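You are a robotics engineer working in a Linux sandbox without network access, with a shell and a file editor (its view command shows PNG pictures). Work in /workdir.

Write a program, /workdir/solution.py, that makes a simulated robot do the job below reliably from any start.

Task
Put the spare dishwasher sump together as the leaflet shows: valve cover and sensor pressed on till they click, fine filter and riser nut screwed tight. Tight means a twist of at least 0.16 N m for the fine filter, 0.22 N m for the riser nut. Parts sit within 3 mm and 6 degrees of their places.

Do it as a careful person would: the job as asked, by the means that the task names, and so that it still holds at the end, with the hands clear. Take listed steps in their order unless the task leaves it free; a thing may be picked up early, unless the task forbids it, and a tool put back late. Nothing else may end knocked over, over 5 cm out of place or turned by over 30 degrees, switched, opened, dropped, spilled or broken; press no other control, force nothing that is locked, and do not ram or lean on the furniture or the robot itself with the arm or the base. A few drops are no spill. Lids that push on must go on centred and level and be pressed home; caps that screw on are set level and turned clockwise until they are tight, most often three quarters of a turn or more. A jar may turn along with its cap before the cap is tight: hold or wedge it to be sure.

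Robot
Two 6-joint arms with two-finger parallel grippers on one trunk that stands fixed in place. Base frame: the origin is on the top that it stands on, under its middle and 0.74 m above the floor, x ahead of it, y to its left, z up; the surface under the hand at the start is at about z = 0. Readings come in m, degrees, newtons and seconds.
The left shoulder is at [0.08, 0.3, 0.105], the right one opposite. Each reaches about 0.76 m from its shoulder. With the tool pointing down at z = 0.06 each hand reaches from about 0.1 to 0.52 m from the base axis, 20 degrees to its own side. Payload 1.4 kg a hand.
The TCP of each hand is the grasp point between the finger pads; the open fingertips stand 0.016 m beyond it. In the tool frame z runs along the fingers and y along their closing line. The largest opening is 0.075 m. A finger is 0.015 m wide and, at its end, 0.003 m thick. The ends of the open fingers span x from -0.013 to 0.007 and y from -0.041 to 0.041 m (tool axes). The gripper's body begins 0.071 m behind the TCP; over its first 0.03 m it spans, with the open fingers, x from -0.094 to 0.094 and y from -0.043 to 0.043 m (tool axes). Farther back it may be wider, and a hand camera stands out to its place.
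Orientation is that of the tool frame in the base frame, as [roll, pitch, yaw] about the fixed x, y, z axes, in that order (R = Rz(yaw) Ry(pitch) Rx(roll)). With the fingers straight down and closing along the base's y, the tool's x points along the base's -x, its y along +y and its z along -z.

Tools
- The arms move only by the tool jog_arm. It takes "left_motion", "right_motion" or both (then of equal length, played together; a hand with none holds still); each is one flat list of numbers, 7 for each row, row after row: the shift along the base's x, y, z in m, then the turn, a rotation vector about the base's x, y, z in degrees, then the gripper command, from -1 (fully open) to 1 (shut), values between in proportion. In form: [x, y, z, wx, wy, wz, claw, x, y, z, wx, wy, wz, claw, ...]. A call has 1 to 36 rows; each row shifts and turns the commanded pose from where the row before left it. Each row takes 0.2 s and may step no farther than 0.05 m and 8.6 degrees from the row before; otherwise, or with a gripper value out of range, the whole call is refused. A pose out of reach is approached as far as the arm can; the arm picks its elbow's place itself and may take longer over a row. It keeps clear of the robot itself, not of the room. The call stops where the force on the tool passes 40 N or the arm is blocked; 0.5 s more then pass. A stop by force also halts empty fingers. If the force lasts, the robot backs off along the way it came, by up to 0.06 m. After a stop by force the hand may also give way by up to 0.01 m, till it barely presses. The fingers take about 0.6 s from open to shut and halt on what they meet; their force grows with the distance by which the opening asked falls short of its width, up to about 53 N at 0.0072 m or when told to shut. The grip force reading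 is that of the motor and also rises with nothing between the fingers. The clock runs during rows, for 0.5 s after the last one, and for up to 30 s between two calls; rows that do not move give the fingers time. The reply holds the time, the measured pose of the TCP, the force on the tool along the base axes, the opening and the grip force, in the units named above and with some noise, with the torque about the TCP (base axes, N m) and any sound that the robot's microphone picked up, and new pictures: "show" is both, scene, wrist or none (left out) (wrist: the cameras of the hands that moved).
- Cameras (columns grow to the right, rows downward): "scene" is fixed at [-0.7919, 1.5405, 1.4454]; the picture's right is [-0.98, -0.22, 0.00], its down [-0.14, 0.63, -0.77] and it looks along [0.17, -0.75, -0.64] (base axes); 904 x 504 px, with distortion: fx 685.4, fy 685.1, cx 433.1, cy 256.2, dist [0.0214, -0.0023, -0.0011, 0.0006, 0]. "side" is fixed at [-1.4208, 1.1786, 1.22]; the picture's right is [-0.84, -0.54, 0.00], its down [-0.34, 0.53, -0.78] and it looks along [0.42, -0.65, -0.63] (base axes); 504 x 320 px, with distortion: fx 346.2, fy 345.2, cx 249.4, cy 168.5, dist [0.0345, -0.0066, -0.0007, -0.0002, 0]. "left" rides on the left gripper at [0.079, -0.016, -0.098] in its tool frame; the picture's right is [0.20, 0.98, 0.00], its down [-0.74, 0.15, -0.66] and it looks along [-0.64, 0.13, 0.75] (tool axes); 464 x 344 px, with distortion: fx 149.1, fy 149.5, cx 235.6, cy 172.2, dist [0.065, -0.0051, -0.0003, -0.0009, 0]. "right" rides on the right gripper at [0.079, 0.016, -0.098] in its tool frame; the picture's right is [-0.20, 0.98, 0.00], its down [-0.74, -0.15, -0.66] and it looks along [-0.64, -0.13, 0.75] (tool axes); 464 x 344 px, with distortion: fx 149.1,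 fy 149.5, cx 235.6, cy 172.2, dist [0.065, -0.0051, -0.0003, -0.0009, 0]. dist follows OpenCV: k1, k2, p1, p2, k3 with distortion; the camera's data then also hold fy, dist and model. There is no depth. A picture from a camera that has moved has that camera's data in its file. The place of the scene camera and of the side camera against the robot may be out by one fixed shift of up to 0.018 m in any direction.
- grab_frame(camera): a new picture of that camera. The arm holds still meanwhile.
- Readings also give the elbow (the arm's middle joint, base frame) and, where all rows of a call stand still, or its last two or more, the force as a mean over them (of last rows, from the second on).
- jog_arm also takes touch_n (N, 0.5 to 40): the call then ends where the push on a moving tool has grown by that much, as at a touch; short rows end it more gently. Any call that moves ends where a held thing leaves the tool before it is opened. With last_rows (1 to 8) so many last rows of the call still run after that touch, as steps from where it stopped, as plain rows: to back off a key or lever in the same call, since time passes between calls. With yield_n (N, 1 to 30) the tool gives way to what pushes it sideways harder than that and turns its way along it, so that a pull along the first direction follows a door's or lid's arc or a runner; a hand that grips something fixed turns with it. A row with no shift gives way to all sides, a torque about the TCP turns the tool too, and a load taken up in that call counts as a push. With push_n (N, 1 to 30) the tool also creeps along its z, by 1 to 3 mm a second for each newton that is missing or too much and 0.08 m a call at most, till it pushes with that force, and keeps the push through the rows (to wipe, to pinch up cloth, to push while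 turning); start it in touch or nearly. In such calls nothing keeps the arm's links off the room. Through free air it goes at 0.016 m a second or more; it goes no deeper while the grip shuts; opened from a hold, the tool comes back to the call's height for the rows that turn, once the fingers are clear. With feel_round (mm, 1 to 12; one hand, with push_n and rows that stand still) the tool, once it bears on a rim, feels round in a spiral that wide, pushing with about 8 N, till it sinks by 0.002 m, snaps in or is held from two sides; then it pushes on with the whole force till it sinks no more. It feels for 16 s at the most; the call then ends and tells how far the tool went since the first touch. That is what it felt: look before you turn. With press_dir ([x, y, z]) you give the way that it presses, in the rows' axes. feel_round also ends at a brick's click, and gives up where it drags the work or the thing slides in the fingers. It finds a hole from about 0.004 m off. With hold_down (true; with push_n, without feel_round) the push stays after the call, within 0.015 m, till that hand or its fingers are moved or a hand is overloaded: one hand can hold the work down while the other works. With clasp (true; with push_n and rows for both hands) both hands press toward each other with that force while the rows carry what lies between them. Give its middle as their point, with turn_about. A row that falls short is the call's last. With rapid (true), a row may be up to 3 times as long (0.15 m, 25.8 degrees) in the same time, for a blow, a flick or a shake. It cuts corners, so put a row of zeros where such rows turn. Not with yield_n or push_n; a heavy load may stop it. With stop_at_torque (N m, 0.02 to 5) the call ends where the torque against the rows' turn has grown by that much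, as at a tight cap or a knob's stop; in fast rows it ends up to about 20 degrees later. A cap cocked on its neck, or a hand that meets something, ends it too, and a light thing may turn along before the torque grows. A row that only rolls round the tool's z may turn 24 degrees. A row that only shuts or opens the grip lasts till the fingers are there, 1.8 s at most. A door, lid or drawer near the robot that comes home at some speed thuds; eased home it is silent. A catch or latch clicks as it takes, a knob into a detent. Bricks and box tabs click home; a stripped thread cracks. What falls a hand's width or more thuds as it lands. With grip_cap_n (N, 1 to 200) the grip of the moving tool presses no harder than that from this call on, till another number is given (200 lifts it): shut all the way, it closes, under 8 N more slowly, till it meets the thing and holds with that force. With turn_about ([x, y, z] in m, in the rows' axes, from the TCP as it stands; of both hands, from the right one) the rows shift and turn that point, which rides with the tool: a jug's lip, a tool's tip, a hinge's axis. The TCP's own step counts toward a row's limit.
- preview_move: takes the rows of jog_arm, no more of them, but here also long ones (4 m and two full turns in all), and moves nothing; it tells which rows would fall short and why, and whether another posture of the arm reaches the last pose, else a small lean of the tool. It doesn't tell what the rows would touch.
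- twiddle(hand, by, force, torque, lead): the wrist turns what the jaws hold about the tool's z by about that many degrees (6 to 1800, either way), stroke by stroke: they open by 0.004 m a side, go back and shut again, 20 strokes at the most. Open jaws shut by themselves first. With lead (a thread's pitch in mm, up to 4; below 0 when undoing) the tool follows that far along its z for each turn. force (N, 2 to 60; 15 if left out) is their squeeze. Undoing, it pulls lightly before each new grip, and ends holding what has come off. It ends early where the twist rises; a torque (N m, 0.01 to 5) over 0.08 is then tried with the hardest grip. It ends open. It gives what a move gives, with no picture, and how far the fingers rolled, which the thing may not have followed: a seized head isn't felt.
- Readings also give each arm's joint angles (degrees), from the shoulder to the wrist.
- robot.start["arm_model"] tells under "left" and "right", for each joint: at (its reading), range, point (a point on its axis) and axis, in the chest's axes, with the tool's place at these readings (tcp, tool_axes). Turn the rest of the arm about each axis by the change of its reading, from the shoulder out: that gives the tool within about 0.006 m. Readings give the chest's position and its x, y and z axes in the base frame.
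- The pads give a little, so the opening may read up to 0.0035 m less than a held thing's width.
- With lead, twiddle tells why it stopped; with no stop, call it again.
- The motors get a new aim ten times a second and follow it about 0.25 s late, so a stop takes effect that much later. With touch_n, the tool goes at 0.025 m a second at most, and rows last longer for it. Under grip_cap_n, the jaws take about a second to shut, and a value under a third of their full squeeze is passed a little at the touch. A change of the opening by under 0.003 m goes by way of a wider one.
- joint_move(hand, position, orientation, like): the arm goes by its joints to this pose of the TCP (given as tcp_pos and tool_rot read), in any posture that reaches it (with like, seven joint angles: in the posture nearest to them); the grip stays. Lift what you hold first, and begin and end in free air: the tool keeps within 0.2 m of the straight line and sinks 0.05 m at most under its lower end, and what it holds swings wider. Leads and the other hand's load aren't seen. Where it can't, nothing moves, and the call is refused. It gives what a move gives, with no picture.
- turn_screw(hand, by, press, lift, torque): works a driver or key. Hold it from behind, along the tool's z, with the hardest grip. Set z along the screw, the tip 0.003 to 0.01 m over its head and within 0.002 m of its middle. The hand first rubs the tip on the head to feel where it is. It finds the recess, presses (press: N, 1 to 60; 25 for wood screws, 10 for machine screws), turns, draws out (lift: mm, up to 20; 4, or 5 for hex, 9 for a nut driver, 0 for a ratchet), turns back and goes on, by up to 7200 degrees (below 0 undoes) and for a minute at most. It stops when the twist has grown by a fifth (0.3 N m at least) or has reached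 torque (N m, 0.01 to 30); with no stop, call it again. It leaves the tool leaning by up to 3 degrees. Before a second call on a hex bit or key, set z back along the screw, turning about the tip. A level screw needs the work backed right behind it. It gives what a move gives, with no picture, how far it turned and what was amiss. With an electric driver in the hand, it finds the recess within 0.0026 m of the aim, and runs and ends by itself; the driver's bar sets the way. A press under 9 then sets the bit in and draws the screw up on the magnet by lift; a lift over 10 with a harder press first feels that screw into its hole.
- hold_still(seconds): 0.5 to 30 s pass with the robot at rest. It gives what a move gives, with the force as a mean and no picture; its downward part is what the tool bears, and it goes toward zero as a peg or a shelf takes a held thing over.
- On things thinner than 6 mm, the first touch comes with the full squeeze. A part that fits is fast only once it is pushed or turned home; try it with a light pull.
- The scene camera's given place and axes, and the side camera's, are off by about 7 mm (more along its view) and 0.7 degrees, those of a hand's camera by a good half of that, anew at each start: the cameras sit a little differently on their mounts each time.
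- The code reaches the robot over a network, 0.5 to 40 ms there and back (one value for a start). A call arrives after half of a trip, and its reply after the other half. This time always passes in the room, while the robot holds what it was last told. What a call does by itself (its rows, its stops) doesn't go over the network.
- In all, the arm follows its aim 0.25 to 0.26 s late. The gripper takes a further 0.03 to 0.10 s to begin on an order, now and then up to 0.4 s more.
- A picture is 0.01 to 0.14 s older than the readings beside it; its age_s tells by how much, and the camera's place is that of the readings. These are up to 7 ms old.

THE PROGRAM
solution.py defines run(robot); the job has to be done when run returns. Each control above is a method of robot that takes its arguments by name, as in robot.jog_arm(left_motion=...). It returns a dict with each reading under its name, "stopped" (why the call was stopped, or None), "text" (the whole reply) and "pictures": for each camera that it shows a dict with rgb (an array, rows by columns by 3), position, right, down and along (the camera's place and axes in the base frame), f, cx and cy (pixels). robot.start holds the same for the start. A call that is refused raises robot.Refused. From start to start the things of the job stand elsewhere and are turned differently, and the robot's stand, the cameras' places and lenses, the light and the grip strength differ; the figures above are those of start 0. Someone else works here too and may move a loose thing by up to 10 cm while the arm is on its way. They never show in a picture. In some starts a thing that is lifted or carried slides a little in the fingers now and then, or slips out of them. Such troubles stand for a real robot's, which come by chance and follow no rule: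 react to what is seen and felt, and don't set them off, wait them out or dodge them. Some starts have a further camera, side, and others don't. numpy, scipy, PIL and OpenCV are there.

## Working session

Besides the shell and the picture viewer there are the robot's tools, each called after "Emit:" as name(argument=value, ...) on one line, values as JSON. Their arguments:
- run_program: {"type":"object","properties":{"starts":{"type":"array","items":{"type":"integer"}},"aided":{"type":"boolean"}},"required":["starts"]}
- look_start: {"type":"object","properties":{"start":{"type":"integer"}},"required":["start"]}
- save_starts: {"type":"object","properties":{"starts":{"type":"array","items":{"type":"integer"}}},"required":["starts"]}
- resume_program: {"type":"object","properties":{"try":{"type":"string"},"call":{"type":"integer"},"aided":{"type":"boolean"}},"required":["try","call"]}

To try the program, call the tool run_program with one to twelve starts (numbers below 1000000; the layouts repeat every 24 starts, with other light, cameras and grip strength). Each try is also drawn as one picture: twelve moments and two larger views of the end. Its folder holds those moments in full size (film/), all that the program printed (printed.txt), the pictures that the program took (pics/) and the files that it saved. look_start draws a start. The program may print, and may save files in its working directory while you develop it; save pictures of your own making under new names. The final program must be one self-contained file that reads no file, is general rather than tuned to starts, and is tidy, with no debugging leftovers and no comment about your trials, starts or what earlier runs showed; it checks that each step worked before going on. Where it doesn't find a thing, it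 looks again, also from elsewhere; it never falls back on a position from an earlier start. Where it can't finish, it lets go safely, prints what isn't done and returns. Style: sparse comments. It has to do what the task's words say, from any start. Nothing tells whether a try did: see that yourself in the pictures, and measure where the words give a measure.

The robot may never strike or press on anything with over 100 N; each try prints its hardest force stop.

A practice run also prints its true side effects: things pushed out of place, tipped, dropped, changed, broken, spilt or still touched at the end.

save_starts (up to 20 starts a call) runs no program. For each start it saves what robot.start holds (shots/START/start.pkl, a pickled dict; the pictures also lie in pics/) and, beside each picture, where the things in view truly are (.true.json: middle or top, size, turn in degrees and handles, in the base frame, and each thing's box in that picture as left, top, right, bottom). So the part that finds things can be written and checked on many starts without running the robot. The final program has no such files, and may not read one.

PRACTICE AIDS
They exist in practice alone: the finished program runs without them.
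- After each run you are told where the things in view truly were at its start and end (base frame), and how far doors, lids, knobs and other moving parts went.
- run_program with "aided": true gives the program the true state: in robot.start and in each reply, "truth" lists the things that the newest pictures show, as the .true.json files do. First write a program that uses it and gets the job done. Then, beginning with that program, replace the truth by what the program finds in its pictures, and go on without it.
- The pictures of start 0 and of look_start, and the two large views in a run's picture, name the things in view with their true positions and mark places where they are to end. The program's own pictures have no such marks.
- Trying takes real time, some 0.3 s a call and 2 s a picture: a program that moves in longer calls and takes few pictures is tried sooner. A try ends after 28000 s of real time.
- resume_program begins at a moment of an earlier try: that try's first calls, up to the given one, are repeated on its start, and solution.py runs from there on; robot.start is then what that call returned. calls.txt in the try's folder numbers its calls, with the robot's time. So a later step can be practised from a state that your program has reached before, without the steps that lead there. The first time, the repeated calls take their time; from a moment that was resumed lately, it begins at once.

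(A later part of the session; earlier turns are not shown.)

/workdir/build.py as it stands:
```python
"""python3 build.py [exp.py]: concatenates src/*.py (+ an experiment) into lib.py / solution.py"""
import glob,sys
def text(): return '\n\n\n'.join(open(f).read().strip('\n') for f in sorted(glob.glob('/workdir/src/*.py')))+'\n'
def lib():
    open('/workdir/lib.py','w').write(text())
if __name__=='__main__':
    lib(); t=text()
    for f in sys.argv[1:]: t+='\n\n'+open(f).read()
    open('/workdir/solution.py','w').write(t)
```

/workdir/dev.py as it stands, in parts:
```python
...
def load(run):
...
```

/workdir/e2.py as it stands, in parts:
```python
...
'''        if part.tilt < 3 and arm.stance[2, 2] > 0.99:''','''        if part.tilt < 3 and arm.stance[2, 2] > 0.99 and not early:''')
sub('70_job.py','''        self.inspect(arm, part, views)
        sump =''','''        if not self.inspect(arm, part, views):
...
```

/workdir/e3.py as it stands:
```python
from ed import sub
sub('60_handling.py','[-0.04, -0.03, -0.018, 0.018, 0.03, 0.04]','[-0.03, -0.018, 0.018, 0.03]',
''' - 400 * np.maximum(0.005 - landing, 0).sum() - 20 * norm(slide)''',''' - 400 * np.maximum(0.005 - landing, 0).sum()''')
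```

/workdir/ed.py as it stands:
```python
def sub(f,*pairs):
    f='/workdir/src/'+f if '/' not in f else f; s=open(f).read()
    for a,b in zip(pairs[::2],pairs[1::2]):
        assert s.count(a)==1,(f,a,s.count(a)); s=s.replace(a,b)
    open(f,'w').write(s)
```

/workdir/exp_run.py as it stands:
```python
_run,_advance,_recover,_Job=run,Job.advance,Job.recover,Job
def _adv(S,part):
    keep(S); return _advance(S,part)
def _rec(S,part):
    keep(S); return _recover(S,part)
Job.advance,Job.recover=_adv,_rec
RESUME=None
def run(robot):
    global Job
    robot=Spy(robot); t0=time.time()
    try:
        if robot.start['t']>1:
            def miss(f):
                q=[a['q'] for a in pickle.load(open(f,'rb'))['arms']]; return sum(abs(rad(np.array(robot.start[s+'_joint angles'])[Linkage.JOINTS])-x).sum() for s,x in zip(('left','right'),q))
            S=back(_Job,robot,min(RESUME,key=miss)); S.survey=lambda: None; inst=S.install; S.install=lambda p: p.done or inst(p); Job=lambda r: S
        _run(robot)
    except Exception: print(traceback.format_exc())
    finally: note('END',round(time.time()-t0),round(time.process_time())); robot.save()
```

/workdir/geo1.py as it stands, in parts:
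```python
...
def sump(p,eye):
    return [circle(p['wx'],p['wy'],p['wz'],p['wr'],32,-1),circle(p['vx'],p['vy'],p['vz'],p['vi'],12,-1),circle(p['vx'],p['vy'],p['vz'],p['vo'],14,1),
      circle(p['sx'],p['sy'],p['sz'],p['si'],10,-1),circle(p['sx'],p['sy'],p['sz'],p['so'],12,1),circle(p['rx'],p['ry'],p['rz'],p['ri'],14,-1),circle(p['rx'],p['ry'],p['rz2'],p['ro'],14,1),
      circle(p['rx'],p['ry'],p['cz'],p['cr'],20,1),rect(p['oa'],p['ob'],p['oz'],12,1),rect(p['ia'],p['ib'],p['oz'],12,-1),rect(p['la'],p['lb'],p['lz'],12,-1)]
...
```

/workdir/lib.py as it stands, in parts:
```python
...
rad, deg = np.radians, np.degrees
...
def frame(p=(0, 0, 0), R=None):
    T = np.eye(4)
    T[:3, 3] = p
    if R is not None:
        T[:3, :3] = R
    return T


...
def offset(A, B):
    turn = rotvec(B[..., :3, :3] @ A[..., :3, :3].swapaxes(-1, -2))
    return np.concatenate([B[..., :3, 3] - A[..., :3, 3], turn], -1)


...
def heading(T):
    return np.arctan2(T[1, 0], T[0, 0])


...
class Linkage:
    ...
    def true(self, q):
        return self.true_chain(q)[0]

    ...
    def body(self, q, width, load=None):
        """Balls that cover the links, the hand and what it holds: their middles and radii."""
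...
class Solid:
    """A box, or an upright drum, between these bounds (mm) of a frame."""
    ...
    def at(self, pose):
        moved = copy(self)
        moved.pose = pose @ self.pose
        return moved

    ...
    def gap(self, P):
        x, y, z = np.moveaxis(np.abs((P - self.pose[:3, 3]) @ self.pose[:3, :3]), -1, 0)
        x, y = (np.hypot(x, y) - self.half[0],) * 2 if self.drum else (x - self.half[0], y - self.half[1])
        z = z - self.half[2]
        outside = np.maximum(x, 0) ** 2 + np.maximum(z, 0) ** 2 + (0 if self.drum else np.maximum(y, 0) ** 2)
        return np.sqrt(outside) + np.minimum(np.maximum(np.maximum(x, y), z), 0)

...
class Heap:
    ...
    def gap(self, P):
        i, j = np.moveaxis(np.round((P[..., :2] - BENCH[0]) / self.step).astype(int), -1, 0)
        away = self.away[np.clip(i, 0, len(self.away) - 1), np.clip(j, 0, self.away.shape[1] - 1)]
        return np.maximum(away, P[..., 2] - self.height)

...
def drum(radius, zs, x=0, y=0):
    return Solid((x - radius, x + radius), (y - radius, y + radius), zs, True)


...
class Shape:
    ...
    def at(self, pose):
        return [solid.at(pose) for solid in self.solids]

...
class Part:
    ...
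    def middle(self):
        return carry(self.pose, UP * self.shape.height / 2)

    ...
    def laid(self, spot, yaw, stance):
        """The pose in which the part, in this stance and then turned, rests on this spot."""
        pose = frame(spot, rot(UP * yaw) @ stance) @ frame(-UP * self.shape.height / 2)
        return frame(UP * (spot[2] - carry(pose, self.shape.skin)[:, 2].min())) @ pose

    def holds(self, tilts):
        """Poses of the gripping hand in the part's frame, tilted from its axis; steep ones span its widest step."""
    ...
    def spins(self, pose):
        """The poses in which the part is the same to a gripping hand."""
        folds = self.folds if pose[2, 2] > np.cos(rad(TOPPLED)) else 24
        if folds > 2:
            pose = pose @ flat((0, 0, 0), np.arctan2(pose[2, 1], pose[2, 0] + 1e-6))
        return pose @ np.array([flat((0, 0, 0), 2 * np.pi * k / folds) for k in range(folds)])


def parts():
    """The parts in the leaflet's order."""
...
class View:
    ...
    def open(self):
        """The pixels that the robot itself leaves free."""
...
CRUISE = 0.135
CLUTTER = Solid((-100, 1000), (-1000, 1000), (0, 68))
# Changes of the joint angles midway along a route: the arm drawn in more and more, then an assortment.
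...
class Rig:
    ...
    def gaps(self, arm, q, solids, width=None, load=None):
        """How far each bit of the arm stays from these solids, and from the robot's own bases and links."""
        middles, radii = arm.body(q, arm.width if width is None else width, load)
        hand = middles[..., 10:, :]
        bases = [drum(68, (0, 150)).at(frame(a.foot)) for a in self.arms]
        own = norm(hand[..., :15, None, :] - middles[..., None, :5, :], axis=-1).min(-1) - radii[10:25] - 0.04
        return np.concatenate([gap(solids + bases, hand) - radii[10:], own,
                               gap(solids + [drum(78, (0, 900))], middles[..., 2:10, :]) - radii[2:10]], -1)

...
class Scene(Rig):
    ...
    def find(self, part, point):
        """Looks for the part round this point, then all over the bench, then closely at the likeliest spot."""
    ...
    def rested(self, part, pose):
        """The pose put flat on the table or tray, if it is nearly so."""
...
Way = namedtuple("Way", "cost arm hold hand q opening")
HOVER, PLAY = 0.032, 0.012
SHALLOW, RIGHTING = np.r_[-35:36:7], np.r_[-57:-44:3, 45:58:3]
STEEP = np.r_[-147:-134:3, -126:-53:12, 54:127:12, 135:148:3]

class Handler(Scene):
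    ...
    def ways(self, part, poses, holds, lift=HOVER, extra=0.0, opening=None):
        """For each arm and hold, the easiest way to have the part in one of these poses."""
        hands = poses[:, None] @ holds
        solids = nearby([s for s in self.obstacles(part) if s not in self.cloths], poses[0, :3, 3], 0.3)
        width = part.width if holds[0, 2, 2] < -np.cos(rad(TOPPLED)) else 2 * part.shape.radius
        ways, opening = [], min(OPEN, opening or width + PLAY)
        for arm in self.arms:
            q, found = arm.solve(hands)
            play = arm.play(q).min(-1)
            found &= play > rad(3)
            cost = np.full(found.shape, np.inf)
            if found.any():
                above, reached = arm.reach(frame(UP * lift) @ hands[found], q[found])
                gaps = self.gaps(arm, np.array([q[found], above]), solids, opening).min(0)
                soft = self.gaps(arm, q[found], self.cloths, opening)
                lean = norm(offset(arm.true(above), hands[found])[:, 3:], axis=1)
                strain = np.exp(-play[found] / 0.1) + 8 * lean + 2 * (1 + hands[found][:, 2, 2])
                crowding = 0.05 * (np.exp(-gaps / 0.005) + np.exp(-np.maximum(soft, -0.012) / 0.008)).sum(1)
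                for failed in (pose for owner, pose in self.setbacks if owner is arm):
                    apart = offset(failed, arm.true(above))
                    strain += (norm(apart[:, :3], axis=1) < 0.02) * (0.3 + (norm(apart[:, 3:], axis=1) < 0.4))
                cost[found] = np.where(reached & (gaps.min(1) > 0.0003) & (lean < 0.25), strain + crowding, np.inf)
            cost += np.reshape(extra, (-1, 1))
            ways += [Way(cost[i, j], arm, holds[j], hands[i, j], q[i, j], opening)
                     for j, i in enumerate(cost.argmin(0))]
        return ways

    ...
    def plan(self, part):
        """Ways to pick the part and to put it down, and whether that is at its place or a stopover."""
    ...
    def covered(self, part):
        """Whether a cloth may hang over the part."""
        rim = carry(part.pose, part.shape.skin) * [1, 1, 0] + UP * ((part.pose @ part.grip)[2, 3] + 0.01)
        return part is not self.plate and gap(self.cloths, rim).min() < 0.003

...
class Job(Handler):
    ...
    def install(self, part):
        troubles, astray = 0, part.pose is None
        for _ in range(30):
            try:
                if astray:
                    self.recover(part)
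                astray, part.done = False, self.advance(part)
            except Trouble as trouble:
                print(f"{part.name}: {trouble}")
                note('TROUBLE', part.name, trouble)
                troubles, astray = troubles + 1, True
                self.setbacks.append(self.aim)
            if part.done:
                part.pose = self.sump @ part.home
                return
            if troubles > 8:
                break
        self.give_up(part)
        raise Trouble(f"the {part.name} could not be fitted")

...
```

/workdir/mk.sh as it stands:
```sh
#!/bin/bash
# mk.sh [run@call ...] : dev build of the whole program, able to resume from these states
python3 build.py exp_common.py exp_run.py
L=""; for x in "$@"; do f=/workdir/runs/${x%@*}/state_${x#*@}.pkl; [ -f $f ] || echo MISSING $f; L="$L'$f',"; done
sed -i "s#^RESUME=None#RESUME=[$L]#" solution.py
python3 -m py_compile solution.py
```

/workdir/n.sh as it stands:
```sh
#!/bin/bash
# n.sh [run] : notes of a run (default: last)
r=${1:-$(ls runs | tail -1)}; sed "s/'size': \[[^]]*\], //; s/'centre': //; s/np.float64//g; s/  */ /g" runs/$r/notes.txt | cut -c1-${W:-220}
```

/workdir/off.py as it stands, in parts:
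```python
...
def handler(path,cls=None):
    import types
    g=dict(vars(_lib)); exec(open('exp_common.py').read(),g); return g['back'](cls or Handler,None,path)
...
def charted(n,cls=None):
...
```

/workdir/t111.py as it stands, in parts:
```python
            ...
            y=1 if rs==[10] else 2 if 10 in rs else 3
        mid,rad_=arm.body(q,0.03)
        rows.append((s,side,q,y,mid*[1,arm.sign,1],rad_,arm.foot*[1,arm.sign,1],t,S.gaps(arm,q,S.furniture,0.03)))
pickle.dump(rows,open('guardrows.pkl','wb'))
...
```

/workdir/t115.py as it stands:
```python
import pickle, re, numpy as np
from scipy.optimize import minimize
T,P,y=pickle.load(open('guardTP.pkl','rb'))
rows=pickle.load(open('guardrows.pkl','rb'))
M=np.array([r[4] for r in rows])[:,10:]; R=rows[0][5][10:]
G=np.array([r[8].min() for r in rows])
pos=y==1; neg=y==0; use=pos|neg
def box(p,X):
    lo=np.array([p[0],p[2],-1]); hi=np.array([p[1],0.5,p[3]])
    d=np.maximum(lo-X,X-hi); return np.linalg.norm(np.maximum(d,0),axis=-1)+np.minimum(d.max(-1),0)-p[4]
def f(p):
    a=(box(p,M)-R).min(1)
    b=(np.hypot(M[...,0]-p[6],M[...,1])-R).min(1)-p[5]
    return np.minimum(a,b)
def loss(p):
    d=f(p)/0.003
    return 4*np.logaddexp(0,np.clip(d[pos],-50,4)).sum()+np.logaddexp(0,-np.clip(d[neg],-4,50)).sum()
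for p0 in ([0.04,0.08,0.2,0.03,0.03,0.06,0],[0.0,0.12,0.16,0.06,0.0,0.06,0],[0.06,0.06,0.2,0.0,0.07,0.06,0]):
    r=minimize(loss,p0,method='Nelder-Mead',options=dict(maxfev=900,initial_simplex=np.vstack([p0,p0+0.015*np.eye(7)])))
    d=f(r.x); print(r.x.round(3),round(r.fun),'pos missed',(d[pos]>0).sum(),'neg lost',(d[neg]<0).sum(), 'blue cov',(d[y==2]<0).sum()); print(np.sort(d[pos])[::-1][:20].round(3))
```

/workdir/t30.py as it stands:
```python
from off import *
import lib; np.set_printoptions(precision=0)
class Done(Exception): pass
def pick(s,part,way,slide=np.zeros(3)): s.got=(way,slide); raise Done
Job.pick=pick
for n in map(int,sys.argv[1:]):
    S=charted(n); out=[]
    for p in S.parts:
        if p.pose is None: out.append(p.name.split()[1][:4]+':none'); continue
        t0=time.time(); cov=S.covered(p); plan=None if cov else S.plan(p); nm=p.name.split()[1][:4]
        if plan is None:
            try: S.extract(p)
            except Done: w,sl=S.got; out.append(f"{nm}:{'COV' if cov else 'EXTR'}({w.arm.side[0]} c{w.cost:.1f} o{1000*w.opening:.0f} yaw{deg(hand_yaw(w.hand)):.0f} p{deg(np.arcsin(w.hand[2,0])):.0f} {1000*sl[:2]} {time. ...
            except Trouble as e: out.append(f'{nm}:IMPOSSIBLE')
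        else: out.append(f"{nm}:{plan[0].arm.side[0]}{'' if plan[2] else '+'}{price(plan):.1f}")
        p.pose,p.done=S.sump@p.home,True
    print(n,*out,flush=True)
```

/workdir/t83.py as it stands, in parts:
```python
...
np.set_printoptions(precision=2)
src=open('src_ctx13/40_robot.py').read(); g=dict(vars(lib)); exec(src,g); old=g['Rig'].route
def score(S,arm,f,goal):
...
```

```bash
cd /workdir && cp -r src src_ctx16 && cat > e1.py <<'E'
from ed import sub
sub('40_robot.py','''        bases = [drum(68, (0, 150)).at(frame(a.foot)) for a in self.arms]
''','''        bases = [solid.at(frame(a.foot)) for a in self.arms for solid in BASE]
''','''CLUTTER = Solid(''','''# An arm's base and its plate, with the room that the robot keeps round them.
BASE = [drum(68, (0, 150)), Solid((-36, 42), (-128, 128), (0, 56))]
CLUTTER = Solid(''')
sub('60_handling.py','''                for failed in (pose for owner, pose in self.setbacks if owner is arm):
                    apart = offset(failed, arm.true(above))
                    strain += (norm(apart[:, :3], axis=1) < 0.02) * (0.3 + (norm(apart[:, 3:], axis=1) < 0.4))
                cost[found] = np.where(reached & (gaps.min(1) > 0.0003) & (lean < 0.25), strain + crowding, np.inf)
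''','''                for _, failed, weight in (setback for setback in self.setbacks if setback[0] is arm):
                    apart = offset(failed, arm.true(above))
                    strain += (norm(apart[:, :3], axis=1) < 0.02) * (0.3 + weight * (norm(apart[:, 3:], axis=1) < 0.4))
                usable = reached & (gaps.min(1) > 0.0003) & (lean < 0.25) & (strain < HOPELESS)
                cost[found] = np.where(usable, strain + crowding, np.inf)
''','''HOVER, PLAY = 0.032, 0.012
''','''HOVER, PLAY = 0.032, 0.012
HOPELESS = 20
''')
sub('70_job.py','''self.setbacks.append(self.aim)''','''self.setbacks.append((*self.aim, HOPELESS / 2 if isinstance(trouble, NoWay) else 1))''')
E
python3 e1.py; cat > t119.py <<'E'
from off import *
import lib; np.set_printoptions(precision=0)
def chain(S,p):
    for k in range(6):
        t0=time.time(); plan=None if S.covered(p) else S.plan(p)
        if plan is None: print('   NONE',S.covered(p)); return
        a,b,fin=plan
        print('  ',a.arm.side[0],f'{a.cost:.1f} {b.cost:.1f}',deg(a.q),'->',deg(b.q),1000*b.hand[:2,3],fin,f'{time.time()-t0:.0f}s',flush=True)
        if fin: return
        p.pose=b.hand@inv(b.hold); p.pose=S.rested(p,p.pose)
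        if 60<p.tilt<120: p.pose=p.laid(np.r_[p.middle[:2],0],heading(p.pose),np.eye(3)) if 0 else p.pose
if __name__=='__main__':
  for x in sys.argv[1:]:
    if x.isdigit():
        S=charted(int(x))
        for p in S.parts[:2]: p.pose,p.done=S.sump@p.home,True
    else: S=handler(x,Job)
    p=S.parts[2]; print(x,1000*p.middle,p.tilt); chain(S,p)
E
python3 t119.py runs/042_start232/state_111.pkl runs/042_start232/state_131.pkl runs/042_start232/state_157.pkl 4 14 16 20 9
```

```text
runs/042_start232/state_111.pkl [118.4  21.3   8. ] 88.87727867108211
   NONE False
runs/042_start232/state_131.pkl [121.6 -17.5   8.3] 92.52245164052327
   r 0.4 1.0 [ 62.3   5.5 125.4  49.4  78.7  97.6] -> [63.9 28.9 95.1 68.9 84.1 18.5] [159.8 -20.2] False 30s
   r 0.9 3.4 [ 79.9 -15.  150.9   6.1 112.3  26.7] -> [ 43.9  32.1 103.9  68.5  55.5  52.1] [168.  -22.1] False 10s
   l 0.2 0.3 [ 65.1  18.3 105.9  55.7  88.4  79.1] -> [ 25.4   5.4 112.2  62.6  88.6  92.8] [306.1 132.9] True 0s
runs/042_start232/state_157.pkl [119.4 -61.1   8.2] 84.65429362377382
   r 0.4 1.0 [ 73.1   1.6 126.2  47.1  89.7  14.2] -> [ 67.9   4.6 123.   46.4  78.7 -51.3] [162.6 -44.5] False 28s
   r 0.8 5.0 [ 51.7  -5.3 137.7  32.2  52.5 -62.5] -> [ 43.2  -6.5 152.3  25.1  50.5 107.2] [123.9 -46.8] False 10s
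   l 0.3 0.3 [ 74.5   6.7 121.4  40.   91.4 103.4] -> [ 25.4   5.4 112.2  62.6  88.6  92.8] [306.1 132.9] True 0s
4 [182.5  27.3  12.4] 92.68024672792235
   NONE False
14 [444.8 -24.6   8.3] 92.40377723107599
   r 0.6 1.2 [ 39.8  31.7  90.2  34.  112.7  34.9] -> [ 40.3  17.9 108.6  49.1  56.3 -78.1] [282.9 -25.1] False 48s
   l 0.7 5.9 [ 54.7   6.9 125.1  10.7  83.7  -3.1] -> [ 35.6 -12.1 155.8  31.4  48.2  97.9] [123.8  86.6] False 11s
   l 0.4 0.3 [ 75.4  12.  114.9  62.7  96.9  46.8] -> [ 35.7  10.2 106.3  62.8  87.   46.3] [271.1 110.6] True 0s
16 [ 252.9 -122.5   12.2] 85.13001063292482
   r 0.4 1.0 [ 42.2  -1.3 128.3  42.7 100.1  43.3] -> [ 64.4   6.6 120.7  43.3  83.  -25.4] [180.  -39.7] False 28s
   l 0.9 4.1 [ 63.7  -1.7 140.5  -1.4  70.6 -19.9] -> [45.8 34.  97.9 67.7 57.6 54.2] [187.3   2. ] False 10s
   l 0.2 0.3 [ 65.5  14.4 109.8  54.3  97.4  79.4] -> [ 28.3  13.5 102.6  64.   88.6  39.1] [306.8 132.4] True 0s
20 [ 285.  -153.6   12.4] 92.70616150078301
   l 0.8 6.6 [ 58.7  30.8  92.3  20.8  71.7 -27.8] -> [45.2 34.  95.1 49.7 55.3 88.1] [244.9 -75.1] False 23s
   l 0.3 0.3 [ 66.   40.6  68.7  75.8 108.   94.8] -> [ 35.3   9.7 106.9  62.3  91.4  62.1] [274.6  98.3] True 0s
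9 [176.2 -41.1   9.5] 179.9971881726132
   l 0.9 4.5 [ 62.9   0.2 138.4  -0.1  68.4 -21.2] -> [ 46.4   5.  139.3  23.6  55.8 112. ] [163.1   5.3] False 80s
   r 0.9 6.0 [ 76.7 -13.6 150.1  -2.2 102.2  13.6] -> [ 47.5  33.5 100.7  65.6  56.7  57. ] [167.3  -2. ] False 10s
   l 0.3 0.3 [ 74.9  14.3 110.3  47.  103.   31.1] -> [ 28.8  12.9 103.4  63.2  90.1  43.2] [299.3 134.5] True 0s
```

```bash
cd /workdir; (OMP_NUM_THREADS=1 python3 t30.py 0 1 2 3 4 5 6 7 8 9 10 11 > v/p1.txt 2>&1 &); sleep 3; OMP_NUM_THREADS=1 python3 t30.py 12 13 14 15 16 17 18 19 20 21 22 23 > v/p2.txt 2>&1; sleep 20; cat v/p1.txt v/p2.txt; W=150 ./n.sh 042_start232 | sed -n 1,200p | grep -a -i "sensor\|extract" | head -20
```

```text
0 seal:l0.9 ball:l0.8 sens:l0.6 cove:l0.8 plat:l0.4 nut:r+1.3 filt:r+0.8 stra:r+0.4
1 seal:l0.8 ball:l0.9 sens:r0.8 cove:IMPOSSIBLE plat:l0.5 nut:l0.5 filt:r+0.3 stra:l+0.6
2 seal:l0.8 ball:r0.9 sens:l0.5 cove:l0.7 plat:l+0.6 nut:r+1.4 filt:l0.3 stra:COV(r c1.4 o42 yaw95 p0 [-2. 30.] 8s)
3 seal:l0.8 ball:l0.8 sens:r1.6 cove:r+1.6 plat:l0.2 nut:r+1.4 filt:l0.4 stra:r+1.1
4 seal:l0.7 ball:l0.8 sens:EXTR(r c0.7 o31 yaw-19 p0 [0. 0.] 2s) cove:l0.8 plat:l+0.4 nut:r+1.6 filt:l1.2 stra:r+0.5
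5 seal:l0.8 ball:r1.2 sens:r0.9 cove:r+1.7 plat:l0.2 nut:r+1.4 filt:none stra:r+0.3
6 seal:r0.8 ball:r0.8 sens:r0.5 cove:COV(r c6.2 o35 yaw75 p20 [ 8. 29.] 4s) plat:r0.5 nut:r0.6 filt:r0.2 stra:COV(r c1.7 o43 yaw-63 p-20 [-14.  27.] 7s)
7 seal:l0.8 ball:l0.9 sens:l0.5 cove:r+1.5 plat:l+0.5 nut:COV(r c1.6 o48 yaw120 p0 [-15.  26.] 5s) filt:l0.7 stra:COV(r c1.2 o43 yaw73 p-0 [ 9. 29.] 7s)
8 seal:l0.8 ball:l0.8 sens:r1.4 cove:l0.7 plat:l0.3 nut:l0.6 filt:r+0.3 stra:r+0.9
9 seal:l0.8 ball:l0.8 sens:l+5.4 cove:l0.8 plat:l0.2 nut:l0.5 filt:r+1.1 stra:none
10 seal:l0.8 ball:r0.8 sens:r0.5 cove:COV(r c13.9 o35 yaw-45 p-35 [-21.  21.] 4s) plat:l0.3 nut:r0.7 filt:r0.7 stra:r+0.5
11 seal:l0.8 ball:l0.9 sens:l0.5 cove:r+1.6 plat:l0.7 nut:r+1.5 filt:l0.2 stra:r+0.5
12 seal:l0.8 ball:l0.9 sens:l0.5 cove:r+1.5 plat:l0.2 nut:l0.7 filt:r+0.3 stra:r+0.4
13 seal:l0.8 ball:l0.8 sens:l0.5 cove:IMPOSSIBLE plat:l0.2 nut:r+2.0 filt:l0.3 stra:COV(r c0.7 o61 yaw84 p-0 [ 3. 30.] 9s)
14 seal:l0.8 ball:r1.2 sens:r+1.8 cove:r+1.6 plat:l0.9 nut:COV(r c3.5 o48 yaw120 p20 [-15.  26.] 4s) filt:l0.2 stra:l+0.9
15 seal:l0.8 ball:r1.0 sens:r+2.7 cove:r+1.6 plat:l+0.4 nut:r+1.4 filt:r+0.8 stra:r+0.6
16 seal:l0.8 ball:l0.8 sens:r+1.4 cove:r+1.5 plat:l0.3 nut:l0.5 filt:r+0.3 stra:r+0.5
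17 seal:r0.8 ball:r1.4 sens:r0.5 cove:r0.7 plat:l+0.6 nut:r0.6 filt:r0.2 stra:COV(r c5.1 o33 yaw-69 p-35 [-11.  28.] 6s)
18 seal:l0.9 ball:l0.9 sens:r0.7 cove:l1.0 plat:l0.3 nut:r+1.4 filt:l0.3 stra:r+0.5
19 seal:l0.7 ball:l0.9 sens:l0.5 cove:l0.7 plat:l0.3 nut:l0.5 filt:l0.3 stra:r+0.5
20 seal:l0.8 ball:r1.1 sens:l+7.4 cove:r+1.6 plat:l0.2 nut:l0.5 filt:r+0.3 stra:r+0.5
21 seal:l0.7 ball:r0.9 sens:r+1.1 cove:l0.9 plat:l+0.6 nut:r+1.4 filt:r+0.3 stra:l0.4
22 seal:l0.7 ball:l0.9 sens:r+1.0 cove:l0.7 plat:l0.1 nut:COV(r c2.8 o48 yaw135 p20 [-21.  21.] 4s) filt:r+0.4 stra:l0.4
23 seal:l0.8 ball:l1.1 sens:r+0.8 cove:l0.7 plat:l0.4 nut:r+1.3 filt:l0.3 stra:l0.4
49 spot water sensor 0 [ 254. -123. 4.] 0.63 0.97 0.09194
89 hover water sensor 0.66 [ 0.4 -0.4 -0.1 0. 0.1 -1.7]
102 setdown [-0.6 0.7 0.2 10.5 -4.7 1. ] water sensor {[0.178, -0.04, 0.008], 'tilt': 89}
111 spot water sensor 0 [119. 21. 0.] 0.8 0.97 0.01959
111 find water sensor (array([118.4, 21.3, 8. ]), (88.87727867108211))
111 extract 1.381 0.03207 -123.1 [0. 0. 0.]
113 hover water sensor 0.9 [-0.3 -0.2 0. -0. -0. 4. ]
121 setdown [ 0. 0.3 -0.1 6.4 -0.5 -5.4] water sensor {[0.118, -0.02, 0.008], 'tilt': 90}
131 spot water sensor 0 [122. -18. 0.] 0.73 0.99 -0.04401
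131 find water sensor (array([121.6, -17.5, 8.3]), (92.52245164052327))
134 hover water sensor 0.6 [-0.4 -0.1 -0.1 0. 0. 7.8]
148 setdown [-0.1 0. 1.4 2.6 -2.4 3.4] water sensor {[0.118, -0.06, 0.01], 'tilt': 95}
157 spot water sensor 0 [119. -63. 0.] 0.77 0.92 0.09316
157 find water sensor (array([119.4, -61.1, 8.2]), (84.65429362377382))
160 hover water sensor 0.79 [ 0.1 -1.4 -0.1 0. -0. -5.8]
162 TROUBLE water sensor an arm cannot go that way
175 spot water sensor 0 [119. -63. 0.] 0.76 0.91 0.1112
175 find water sensor (array([119.8, -61.1, 8.2]), (83.6131533439775))
178 hover water sensor 0.77 [ -0.6 -1.4 -0. 0.1 -0. -12.9]
182 TROUBLE water sensor an arm cannot go that way
```

```bash
cd /workdir && cat > t120.py <<'E'
from off import *
import lib; np.set_printoptions(precision=0)
for n in (1,13):
    S=charted(n)
    for p in S.parts[:3]: p.pose,p.done=S.sump@p.home,True
    p=S.parts[3]; print(n,1000*p.middle,p.tilt,S.covered(p),1000*S.where(p))
    keep=lib.BASE[:]
    for B in (keep[:1],keep):
        lib.BASE[:]=B
        ways=S.ways(p,p.spins(p.pose),p.holds(SHALLOW)); print([round(w.cost,1) for w in ways])
        w=min(ways,key=lambda w:w.cost)
        if w.cost<np.inf:
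            m,r=w.arm.body(w.q,w.opening); g=gap([keep[1].at(frame(w.arm.foot))],m)-r; print(deg(w.q),g[10:].argmin()+10,1000*g[10:].min(),1000*m[g[10:].argmin()+10])
    lib.BASE[:]=keep
E
python3 t120.py; grep -a "valve cover" runs/04[012]_start{217,205}/notes.txt | cut -c1-200 | head -20
```

```text
1 [  76. -158.    8.] 1.4235251457258534e-05 False [  72. -157.    8.]
[np.float64(inf), np.float64(0.6), np.float64(0.6), np.float64(inf), np.float64(inf), np.float64(inf), np.float64(inf), np.float64(inf), np.float64(inf), np.float64(inf), np.float64(inf), np.float64(0.8), np.float64(0.6), np.float64(0.5), np.float64(0.4), np.float64(0.4), np.float64(0.4), np.float64(0.4), np.float64(0.4), np.float64(0.5), np.float64(0.6), np.float64(0.8)]
[ 70. -10. 139.  57.  88.  33.] 68 -11.389289781615554 [  90. -184.   33.]
[np.float64(inf), np.float64(inf), np.float64(inf), np.float64(inf), np.float64(inf), np.float64(inf), np.float64(inf), np.float64(inf), np.float64(inf), np.float64(inf), np.float64(inf), np.float64(inf), np.float64(inf), np.float64(inf), np.float64(inf), np.float64(inf), np.float64(inf), np.float64(inf), np.float64(inf), np.float64(inf), np.float64(inf), np.float64(inf)]
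13 [ 54. 166.   8.] 0.00013218059511217032 False [ 52. 166.   8.]
[np.float64(0.8), np.float64(0.6), np.float64(0.5), np.float64(0.4), np.float64(0.4), np.float64(0.5), np.float64(0.5), np.float64(0.6), np.float64(0.7), np.float64(0.9), np.float64(1.3), np.float64(0.9), np.float64(0.8), np.float64(inf), np.float64(inf), np.float64(inf), np.float64(inf), np.float64(inf), np.float64(inf), np.float64(inf), np.float64(inf), np.float64(inf)]
[ 77. -13. 141.  55.  86.  33.] 76 -17.529962700115142 [ 72. 190.  33.]
[np.float64(inf), np.float64(inf), np.float64(inf), np.float64(inf), np.float64(inf), np.float64(inf), np.float64(inf), np.float64(inf), np.float64(inf), np.float64(inf), np.float64(inf), np.float64(inf), np.float64(inf), np.float64(inf), np.float64(inf), np.float64(inf), np.float64(inf), np.float64(inf), np.float64(inf), np.float64(inf), np.float64(inf), np.float64(inf)]
runs/042_start217/notes.txt:48 spot valve cover 0 [  77. -159.    0.] 0.95 0.94 1
runs/042_start217/notes.txt:144 hover valve cover 0.94 [-0.  -0.1  0.2  0.1  0.  -0. ]
runs/042_start217/notes.txt:155 setdown [-0.1  1.9  0.4  3.2  0.2  3. ] valve cover {'centre': [0.26, 0.0, 0.012], 'size': [0.03, 0.03, 0.016], 'tilt': 1}
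runs/042_start217/notes.txt:160 hover valve cover 0.87 [ 0.1 -1.7 -0.1  0.   0.  -0. ]
runs/042_start217/notes.txt:176 place valve cover 0.88 [ 0.5 -0.1  1.3  2.4  0.7 -0. ] {'centre': [0.217, 0.187, 0.053], 'size': [0.03, 0.03, 0.016], 'tilt': 0} 0.96
runs/042_start217/notes.txt:182 place valve cover 0.85 [ 0.6  0.2 -0.3 -0.3  0.1 -0. ] {'centre': [0.217, 0.187, 0.051], 'size': [0.03, 0.03, 0.016], 'tilt': 0} 0.96
runs/040_start205/notes.txt:48 spot valve cover 0 [ 56. 168.   0.] 0.63 0.59 0.9998
runs/040_start205/notes.txt:79 spot valve cover 0 [ 53. 165.   0.] 0.48 0.65 0.9977
runs/040_start205/notes.txt:79 spot valve cover 0.01 [ 59. 165.  10.] 0.49 0.65 0.9976
runs/040_start205/notes.txt:79 spot valve cover 0.006 [ 56. 165.   6.] 0.31 0.41 0.6295
runs/040_start205/notes.txt:79 spot valve cover 0.025 [ 62. 147.  25.] 0.07 0.15 0.007136
runs/040_start205/notes.txt:79 spot valve cover 0.025 [ 77. 171.  25.] 0.12 0.16 -0.01054
runs/040_start205/notes.txt:161 hover valve cover 0.88 [ 0.8 -1.   0.2 -0.1  0.1 -0. ]
runs/040_start205/notes.txt:176 place valve cover 0.9 [ 0.2  0.3  1.5  3.6  4.5 -0. ] {'centre': [0.269, 0.153, 0.053], 'size': [0.03, 0.03, 0.016], 'tilt': 0} 0.96
runs/040_start205/notes.txt:183 place valve cover 0.84 [ 0.3  0.5 -0.1 -0.2 -1.6 -0. ] {'centre': [0.269, 0.152, 0.051], 'size': [0.03, 0.03, 0.016], 'tilt': 0} 0.95
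```

```bash
cd /workdir && sed -i 's/arm.body(q,0.03)/arm.body(q,0.075)/; s/S.furniture,0.03)/S.furniture,0.075)/' t111.py && cp src/40_robot.py v/40_new.py && cp src_ctx16/40_robot.py src/40_robot.py && python3 -c "import build; build.lib()" && python3 t111.py | tail -22 && python3 t115.py; cp v/40_new.py src/40_robot.py
```

```text
(np.float64(0.7446291560102302), 109, 'own')
(np.float64(0.7445063938618925), 149, 'own')
(np.float64(0.7432531969309463), 101, 'own')
(np.float64(0.7423427109974424), 169, 'own')
(np.float64(0.7411611253196931), 135, 'own')
[-0.02  -0.019 -0.017 -0.017 -0.017 -0.016 -0.015 -0.015 -0.015 -0.015
 -0.015 -0.014 -0.014 -0.014 -0.014 -0.014 -0.014 -0.014 -0.013 -0.013
 -0.013 -0.013 -0.013 -0.013 -0.012 -0.012 -0.012 -0.011 -0.011 -0.011
 -0.01  -0.01  -0.01  -0.01  -0.009 -0.009 -0.009 -0.009 -0.009 -0.009
 -0.009 -0.009 -0.009 -0.008 -0.008 -0.008 -0.008 -0.008 -0.007 -0.007
 -0.007 -0.007 -0.007 -0.007 -0.006 -0.006 -0.006 -0.006 -0.006 -0.005
 -0.005 -0.005 -0.004 -0.004 -0.004 -0.004 -0.004 -0.004 -0.003 -0.003
 -0.003 -0.003 -0.002 -0.002 -0.002 -0.001 -0.001 -0.001 -0.001 -0.001
 -0.001 -0.001 -0.001 -0.001 -0.    -0.    -0.    -0.    -0.     0.
  0.     0.     0.     0.     0.     0.001  0.001  0.001  0.001  0.001
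  0.001  0.001  0.001  0.002  0.002  0.002  0.002  0.003  0.003  0.003
  0.003  0.004  0.004  0.004  0.004  0.004  0.004  0.004  0.005  0.005
  0.005  0.005  0.006  0.006  0.007  0.007  0.007  0.008  0.008  0.008
  0.008  0.008  0.009  0.009  0.009  0.009  0.009  0.01   0.01   0.01
  0.01   0.01   0.01   0.01   0.011  0.011  0.011  0.011  0.011  0.011
  0.013  0.013  0.014  0.014  0.014  0.014  0.015  0.015  0.016  0.018
  0.018  0.018  0.02   0.02   0.021  0.021  0.022  0.023  0.024  0.026]
[0.085 0.036 0.25  0.03  0.072 0.03  0.003] 261 pos missed 14 neg lost 41 blue cov 50
[ 0.03   0.023  0.021  0.019  0.014  0.006  0.005  0.004  0.004  0.003
  0.002  0.001  0.001  0.001 -0.001 -0.001 -0.001 -0.002 -0.002 -0.002]
[0.026 0.086 0.202 0.058 0.006 0.031 0.001] 340 pos missed 17 neg lost 35 blue cov 52
[ 0.039  0.036  0.031  0.03   0.029  0.029  0.019  0.017  0.015  0.014
  0.014  0.005  0.004  0.003  0.003  0.001  0.    -0.    -0.    -0.001]
[0.085 0.036 0.25  0.03  0.072 0.03  0.003] 261 pos missed 14 neg lost 41 blue cov 50
[ 0.03   0.023  0.021  0.019  0.014  0.006  0.005  0.004  0.004  0.003
  0.002  0.001  0.001  0.001 -0.001 -0.001 -0.001 -0.002 -0.002 -0.002]
```

```bash
cd /workdir && sed -n 1,60p src/15_shapes.py; cat > t121.py <<'E'
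import pickle, re, numpy as np
from scipy.optimize import minimize
np.set_printoptions(suppress=True,linewidth=170)
T,P,y=pickle.load(open('guardTP.pkl','rb'))
rows=pickle.load(open('guardrows.pkl','rb'))
M=np.array([r[4] for r in rows])[:,10:]; R=rows[0][5][10:]
G=np.array([r[8].min() for r in rows])
pos=(y==1)&(G>-0.002); neg=(y==0)&(G>-0.002); print(pos.sum(),neg.sum())
def box(hw,y0,z,X):
    lo=np.array([0.06-hw,y0,-1]); hi=np.array([0.06+hw,0.5,z])
    d=np.maximum(lo-X,X-hi); return np.linalg.norm(np.maximum(d,0),axis=-1)+np.minimum(d.max(-1),0)
def f(p):
    return (box(*p[:3],M)-R).min(1)
def loss(p):
    d=f(p)/0.003
    return 4*np.logaddexp(0,np.clip(d[pos],-50,4)).sum()+np.logaddexp(0,-np.clip(d[neg],-4,50)).sum()
for p0 in ([0.04,0.195,0.03],[0.03,0.19,0.06]):
    r=minimize(loss,p0,method='Nelder-Mead',options=dict(maxfev=400,initial_simplex=np.vstack([p0,p0+0.01*np.eye(3)])))
    d=f(r.x); print(r.x.round(3),round(r.fun),'pos missed',(d[pos]>0).sum(),'neg lost',(d[neg]<0).sum()); 
g=box(*r.x,M)-R
for i in np.where(pos)[0]:
    k=g[i].argmin(); print(round(1000*d[i]),round(1000*G[i]),k+10,(1000*M[i,k]).round(0),np.degrees(rows[i][2]).round(0),rows[i][7][rows[i][7].find('short by')+9:][:8])
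E
python3 t121.py
```

```text
class Solid:
    """A box, or an upright drum, between these bounds (mm) of a frame."""

    def __init__(self, xs, ys, zs, drum=False, pose=np.eye(4)):
        bounds = np.array([xs, ys, zs], float) / 1000
        self.pose, self.half, self.drum = pose @ frame(bounds.mean(1)), np.ptp(bounds, axis=1) / 2, drum

    def at(self, pose):
        moved = copy(self)
        moved.pose = pose @ self.pose
        return moved

    @property
    def top(self):
        return self.pose[2, 3] + np.abs(self.pose[2, :3]) @ self.half

    def skin(self):
        """Points along the top and bottom edges."""
        around = np.array([(np.cos(a), np.sin(a)) for a in np.arange(16) * np.pi / 8])
        if not self.drum:
            around /= np.abs(around).max(1, keepdims=True)
        return carry(self.pose, np.array([(*p, z) for p in around for z in (-1, 1)]) * self.half)

    def gap(self, P):
        x, y, z = np.moveaxis(np.abs((P - self.pose[:3, 3]) @ self.pose[:3, :3]), -1, 0)
        x, y = (np.hypot(x, y) - self.half[0],) * 2 if self.drum else (x - self.half[0], y - self.half[1])
        z = z - self.half[2]
        outside = np.maximum(x, 0) ** 2 + np.maximum(z, 0) ** 2 + (0 if self.drum else np.maximum(y, 0) ** 2)
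        return np.sqrt(outside) + np.minimum(np.maximum(np.maximum(x, y), z), 0)

    def blocks(self, P, eye, inset=0.0):
        """Whether the lines from these points to the eye pass through, deeper than the inset."""
        R, half = self.pose[:3, :3], self.half - inset
        P, way = (P - self.pose[:3, 3]) @ R, (eye - P) @ R + 1e-12
        enter, leave = np.sort((np.array([[-half], [half]]) - P) / way, axis=0)
        if self.drum:
            a, b, c = ((u[:, :2] * v[:, :2]).sum(1, keepdims=True) for u, v in ((way, way), (P, way), (P, P)))
            root = np.sqrt(np.maximum(b * b - a * (c - half[0] ** 2), 0))
            enter[:, :2], leave[:, :2] = (-b - root) / a, (-b + root) / a
        return np.maximum(enter.max(1), 0) < np.minimum(leave.min(1), 1)


class Heap:
    """What rises to this height from the marked cells of the bench."""

    def __init__(self, marked, step, height):
        outside, inside = (cv2.distanceTransform(m.astype(np.uint8), cv2.DIST_L2, 5) for m in (~marked, marked))
        self.away, self.step, self.height = np.clip((outside - inside) * step, -1, 1), step, height

    def gap(self, P):
        i, j = np.moveaxis(np.round((P[..., :2] - BENCH[0]) / self.step).astype(int), -1, 0)
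        away = self.away[np.clip(i, 0, len(self.away) - 1), np.clip(j, 0, self.away.shape[1] - 1)]
        return np.maximum(away, P[..., 2] - self.height)

    def blocks(self, P, eye, inset=0.0):
        share = (0.55 * self.height - P[:, 2:]) / (eye[2] - P[:, 2:])
        return (share[:, 0] > 0) & (self.gap(P + share * (eye - P)) < -inset)


def drum(radius, zs, x=0, y=0):
44 985
[0.032 0.199 0.066] 111 pos missed 5 neg lost 21
[0.031 0.195 0.061] 112 pos missed 5 neg lost 20
-16 0 84 [ 75. 211.  38.] [  53.  -22.  149.   63.   51. -106.] 0.035 m 
-7 -1 100 [ 84. 208.  49.] [ 29. -28. 154.  57.  38. -94.] 0.016 m 
-4 20 11 [106. 191.  70.] [  71.  -21.  152.   43.  109. -110.] 0.004 m 
-4 9 166 [ 55. 202.  59.] [  91.  -22.  145.   60.   81. -109.] 0.021 m 
-11 1 23 [ 61. 176.  32.] [ 74. -40. 163.  12. 115.  23.] 0.029 m 
-12 7 23 [109. 207.  64.] [ 56. -35. 155.  18.  86.  -4.] 0.004 m 
-13 10 11 [100. 205.  49.] [  90.  -31.  163.   33.  129. -112.] 0.014 m 
-5 15 48 [ 36. 200.  50.] [ 79. -12. 136.  67.  78.  46.] 0.027 m 
-10 0 64 [ 79. 205.  43.] [ 84. -17. 143.  62.  98. -45.] 0.018 m 
-12 11 48 [ 47. 207.  45.] [ 70.  -9. 137.  67.  76.  42.] 0.04 m a
-7 18 102 [ 80. 203.  53.] [ 52.   3. 141.  67.  53.  45.] 0.02 m a
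-1 5 174 [ 91. 218.  62.] [ 41. -27. 152.  53.  54.  93.] 0.007 m 
-8 4 84 [ 57. 203.  50.] [ 60.  12. 136.  65.  64.  34.] 0.031 m 
1 11 108 [ 27. 205.  57.] [ 77. -23. 148.  59.  44. -96.] 0.006 m 
-2 9 68 [ 43. 197.  53.] [112. -32. 145.  57. 100.  46.] 0.015 m 
-4 14 112 [ 85. 199.  53.] [ 34. -10. 153.  49.  46.  74.] 0.005 m 
-6 3 60 [ 78. 201.  50.] [ 75. -30. 142.  65.  73. -80.] 0.018 m 
-9 3 112 [ 83. 209.  43.] [ 32.   8. 149.  56.  39.  49.] 0.014 m 
-3 4 23 [118. 217.  51.] [ 77. -39. 155.  44.  49. -61.] 0.004 m 
-24 6 23 [ 92. 191.  65.] [ 73. -38. 155.  16.  76. -13.] 0.004 m 
-7 18 94 [ 77. 202.  53.] [ 51.   3. 142.  67.  51.  46.] 0.017 m 
-1 2 166 [ 59. 196.  62.] [ 93. -22. 144.  59.  97. 100.] 0.012 m 
-3 3 84 [ 88. 199.  45.] [ 31.   5. 143.  57.  61.  47.] 0.005 m 
-3 0 30 [ 89. 203.  56.] [ 47. -30. 139.  71.  89.  80.] 0.006 m 
-6 11 29 [ 86. 224.  55.] [ 60.  -1. 130.  76.  79.  21.] 0.021 m 
1 0 50 [ 51. 195.  62.] [ 61. -29. 143.  68.  77.  83.] 0.008 m 
-12 21 30 [ 70. 209.  49.] [ 60.  -5. 132.  72.  77.  33.] 0.027 m 
-9 2 76 [ 83. 209.  47.] [ 89. -18. 142.  60.  95. -49.] 0.018 m 
-9 1 162 [ 39. 202.  52.] [124. -29. 148.  60.  99. -95.] 0.019 m 
-1 15 84 [ 83. 196.  55.] [ 76. -23. 143.  62.  68. -96.] 0.008 m 
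-8 0 108 [ 83. 210.  46.] [102. -14. 146.  65. 134. 115.] 0.011 m 
-5 11 11 [108. 203.  56.] [  73.  -24.  157.   39.  117. -106.] 0.008 m 
-20 10 23 [ 99. 190.  48.] [ 59. -47. 163.  12. 104.  11.] 0.015 m 
0 8 92 [ 82. 195.  50.] [103. -31. 149.  54. 121.  74.] 0.007 m 
-10 4 158 [ 83. 205.  42.] [ 76. -28. 146.  61.  85. -80.] 0.015 m 
1 18 84 [ 90. 199.  62.] [  66.  -19.  140.   70.   60. -110.] 0.008 m 
43 4 138 [ 95. 146.  68.] [ 60.  23. 125.  71.  47.  40.] 0.017 m 
-2 7 23 [119. 210.  41.] [ 38. -53. 161.  39. 133.  47.] 0.01 m a
-15 5 23 [106. 207.  66.] [ 53. -54. 160.  19.  97.   5.] 0.004 m 
-3 4 84 [ 89. 209.  57.] [ 63. -27. 144.  65. 106. 100.] 0.008 m 
4 0 30 [ 96. 242.  38.] [ 30.  -7. 138.  70.  77.  30.] 0.01 m a
-13 1 13 [ 79. 199.  70.] [ 120.  -39.  166.   36.  153. -109.] 0.019 m 
-2 2 54 [ 65. 197.  52.] [114. -27. 142.  70. 124.  98.] 0.014 m 
-14 4 30 [ 76. 209.  20.] [ 32.   1. 141.  63.  68.  38.] 0.018 m 
```

```bash
cd /workdir && cat > e2.py <<'E'
from ed import sub
sub('40_robot.py','''# An arm's base and its plate, with the room that the robot keeps round them.
BASE = [drum(68, (0, 150)), Solid((-36, 42), (-128, 128), (0, 56))]''','''# An arm's base, and the box round its plate that the robot keeps clear of.
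BASE = [drum(68, (0, 150)), Solid((-33, 33), (-102, 102), (0, 65))]''')
E
python3 e2.py; python3 t120.py | cut -c1-250 | sed 's/np.float64//g'; (OMP_NUM_THREADS=1 python3 t119.py runs/042_start232/state_131.pkl runs/042_start232/state_157.pkl 14 16 20 9 > v/p3.txt 2>&1 &) ; sleep 2;  OMP_NUM_THREADS=1 python3 t30.py 1 13 4 15 3 5 21 22 23 11 12; sleep 100; cat v/p3.txt
```

```text
1 [  76. -158.    8.] 1.4235251457258534e-05 False [  72. -157.    8.]
[(inf), (0.6), (0.6), (inf), (inf), (inf), (inf), (inf), (inf), (inf), (inf), (0.8), (0.6), (0.5), (
[ 70. -10. 139.  57.  88.  33.] 100 10.021944862851269 [  99. -191.   58.]
[(inf), (0.8), (0.7), (inf), (inf), (inf), (inf), (inf), (inf), (inf), (inf), (1.5), (0.7), (0.5), (
[ 72.  -0. 133.  61.  87.  19.] 30 19.60037717908704 [  90. -178.    6.]
13 [ 54. 166.   8.] 0.00013218059511217032 False [ 52. 166.   8.]
[(0.8), (0.6), (0.5), (0.4), (0.4), (0.5), (0.5), (0.6), (0.7), (0.9), (1.3), (0.9), (0.8), (inf), (
[ 77. -13. 141.  55.  86.  33.] 108 2.656613746419165 [ 81. 195.  58.]
[(1.0), (0.8), (0.7), (0.8), (0.7), (inf), (inf), (inf), (inf), (inf), (inf), (1.4), (1.4), (inf), (
[ 81. -11. 139.  55.  87.  23.] 140 9.966663487542952 [ 95. 189.  78.]
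1 seal:l0.8 ball:l0.9 sens:r0.8 cove:r+1.6 plat:l0.5 nut:l0.5 filt:r+0.3 stra:l+0.6
13 seal:l0.8 ball:l0.8 sens:l0.5 cove:l+1.8 plat:l0.2 nut:r+2.0 filt:l0.3 stra:COV(r c0.7 o61 yaw84 p-0 [ 3. 30.] 8s)
4 seal:l0.7 ball:l0.8 sens:EXTR(r c0.7 o31 yaw-19 p0 [0. 0.] 3s) cove:l0.8 plat:l+0.4 nut:r+1.6 filt:l1.2 stra:r+0.5
15 seal:l0.8 ball:r1.0 sens:r0.8 cove:r+1.6 plat:l+0.4 nut:r+1.4 filt:r+0.8 stra:r+0.6
3 seal:l0.8 ball:l0.8 sens:r1.6 cove:r+1.6 plat:l0.2 nut:r+1.3 filt:l0.4 stra:r+1.1
5 seal:l0.8 ball:r1.2 sens:r0.7 cove:r+1.7 plat:l0.2 nut:r+1.4 filt:none stra:r+0.3
21 seal:l0.7 ball:r0.9 sens:r+1.1 cove:l0.9 plat:l+0.6 nut:r+1.4 filt:r+0.3 stra:l0.4
22 seal:l0.7 ball:l0.8 sens:r+1.0 cove:l0.7 plat:l0.1 nut:COV(r c2.8 o48 yaw135 p20 [-21.  21.] 5s) filt:r+0.4 stra:l0.4
23 seal:l0.8 ball:l1.1 sens:r+0.8 cove:l0.7 plat:l0.4 nut:r+1.3 filt:l0.3 stra:l0.4
11 seal:l0.8 ball:l0.9 sens:l0.5 cove:r+1.6 plat:l0.7 nut:r+1.5 filt:l0.2 stra:r+0.5
12 seal:l0.8 ball:l0.9 sens:l0.5 cove:r+1.5 plat:l0.2 nut:l0.7 filt:r+0.3 stra:r+0.4
runs/042_start232/state_131.pkl [121.6 -17.5   8.3] 92.52245164052327
   r 0.4 1.0 [ 62.3   5.5 125.4  49.4  78.7  97.6] -> [63.9 28.9 95.1 68.9 84.1 18.5] [159.8 -20.2] False 28s
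   r 0.9 3.4 [ 79.9 -15.  150.9   6.1 112.3  26.7] -> [ 43.9  32.1 103.9  68.5  55.5  52.1] [168.  -22.1] False 11s
   l 0.2 0.3 [ 65.1  18.3 105.9  55.7  88.4  79.1] -> [ 25.4   5.4 112.2  62.6  88.6  92.8] [306.1 132.9] True 0s
runs/042_start232/state_157.pkl [119.4 -61.1   8.2] 84.65429362377382
   r 0.6 6.7 [ 77.8 -18.3 145.3  27.9  96.9  17.2] -> [ 38.7  -8.7 153.9  29.3  49.8 101.5] [123.7 -66.4] False 13s
   l 0.5 0.3 [ 76.5   6.2 123.6  32.6  93.5 104.9] -> [ 25.4   5.4 112.2  62.6  88.6  92.8] [306.1 132.9] True 0s
14 [444.8 -24.6   8.3] 92.40377723107599
   r 0.6 1.2 [ 39.8  31.7  90.2  34.  112.7  34.9] -> [ 63.6  18.  109.5  42.1  57.8 -68.1] [164.2  55.8] False 29s
   l 1.0 3.2 [ 80.5 -26.6 156.5   9.6 111.   28.2] -> [ 35.4 -12.  155.7  31.5  48.2  97.6] [124.1  87.2] False 11s
   l 0.2 0.3 [ 66.2   0.4 126.6  52.   86.5  51.8] -> [ 35.7  10.2 106.3  62.8  87.   46.3] [271.1 110.6] True 0s
16 [ 252.9 -122.5   12.2] 85.13001063292482
   r 0.4 1.0 [ 42.2  -1.3 128.3  42.7 100.1  43.3] -> [ 63.9   6.6 120.8  42.3  85.9 -11.1] [180.1 -39.8] False 29s
   l 0.9 4.1 [ 59.3   2.2 135.1   6.9  58.5 -36.6] -> [45.8 34.  97.9 67.7 57.6 54.2] [187.3   2. ] False 10s
   l 0.2 0.3 [ 65.5  14.4 109.8  54.3  97.4  79.4] -> [ 28.3  13.5 102.6  64.   88.6  39.1] [306.8 132.4] True 0s
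20 [ 285.  -153.6   12.4] 92.70616150078301
   l 0.8 6.1 [ 58.7  30.8  92.3  20.8  71.7 -27.8] -> [ 107.6  -18.   159.    27.1  129.2 -107.7] [133.4  83.8] False 26s
   l 0.2 0.3 [ 63.1  17.5 110.4  63.5  83.1   0. ] -> [ 35.3   9.7 106.9  62.3  91.4  62.1] [274.6  98.3] True 0s
```

```bash
cd /workdir && ./mk.sh
```

```text
(no output)
```

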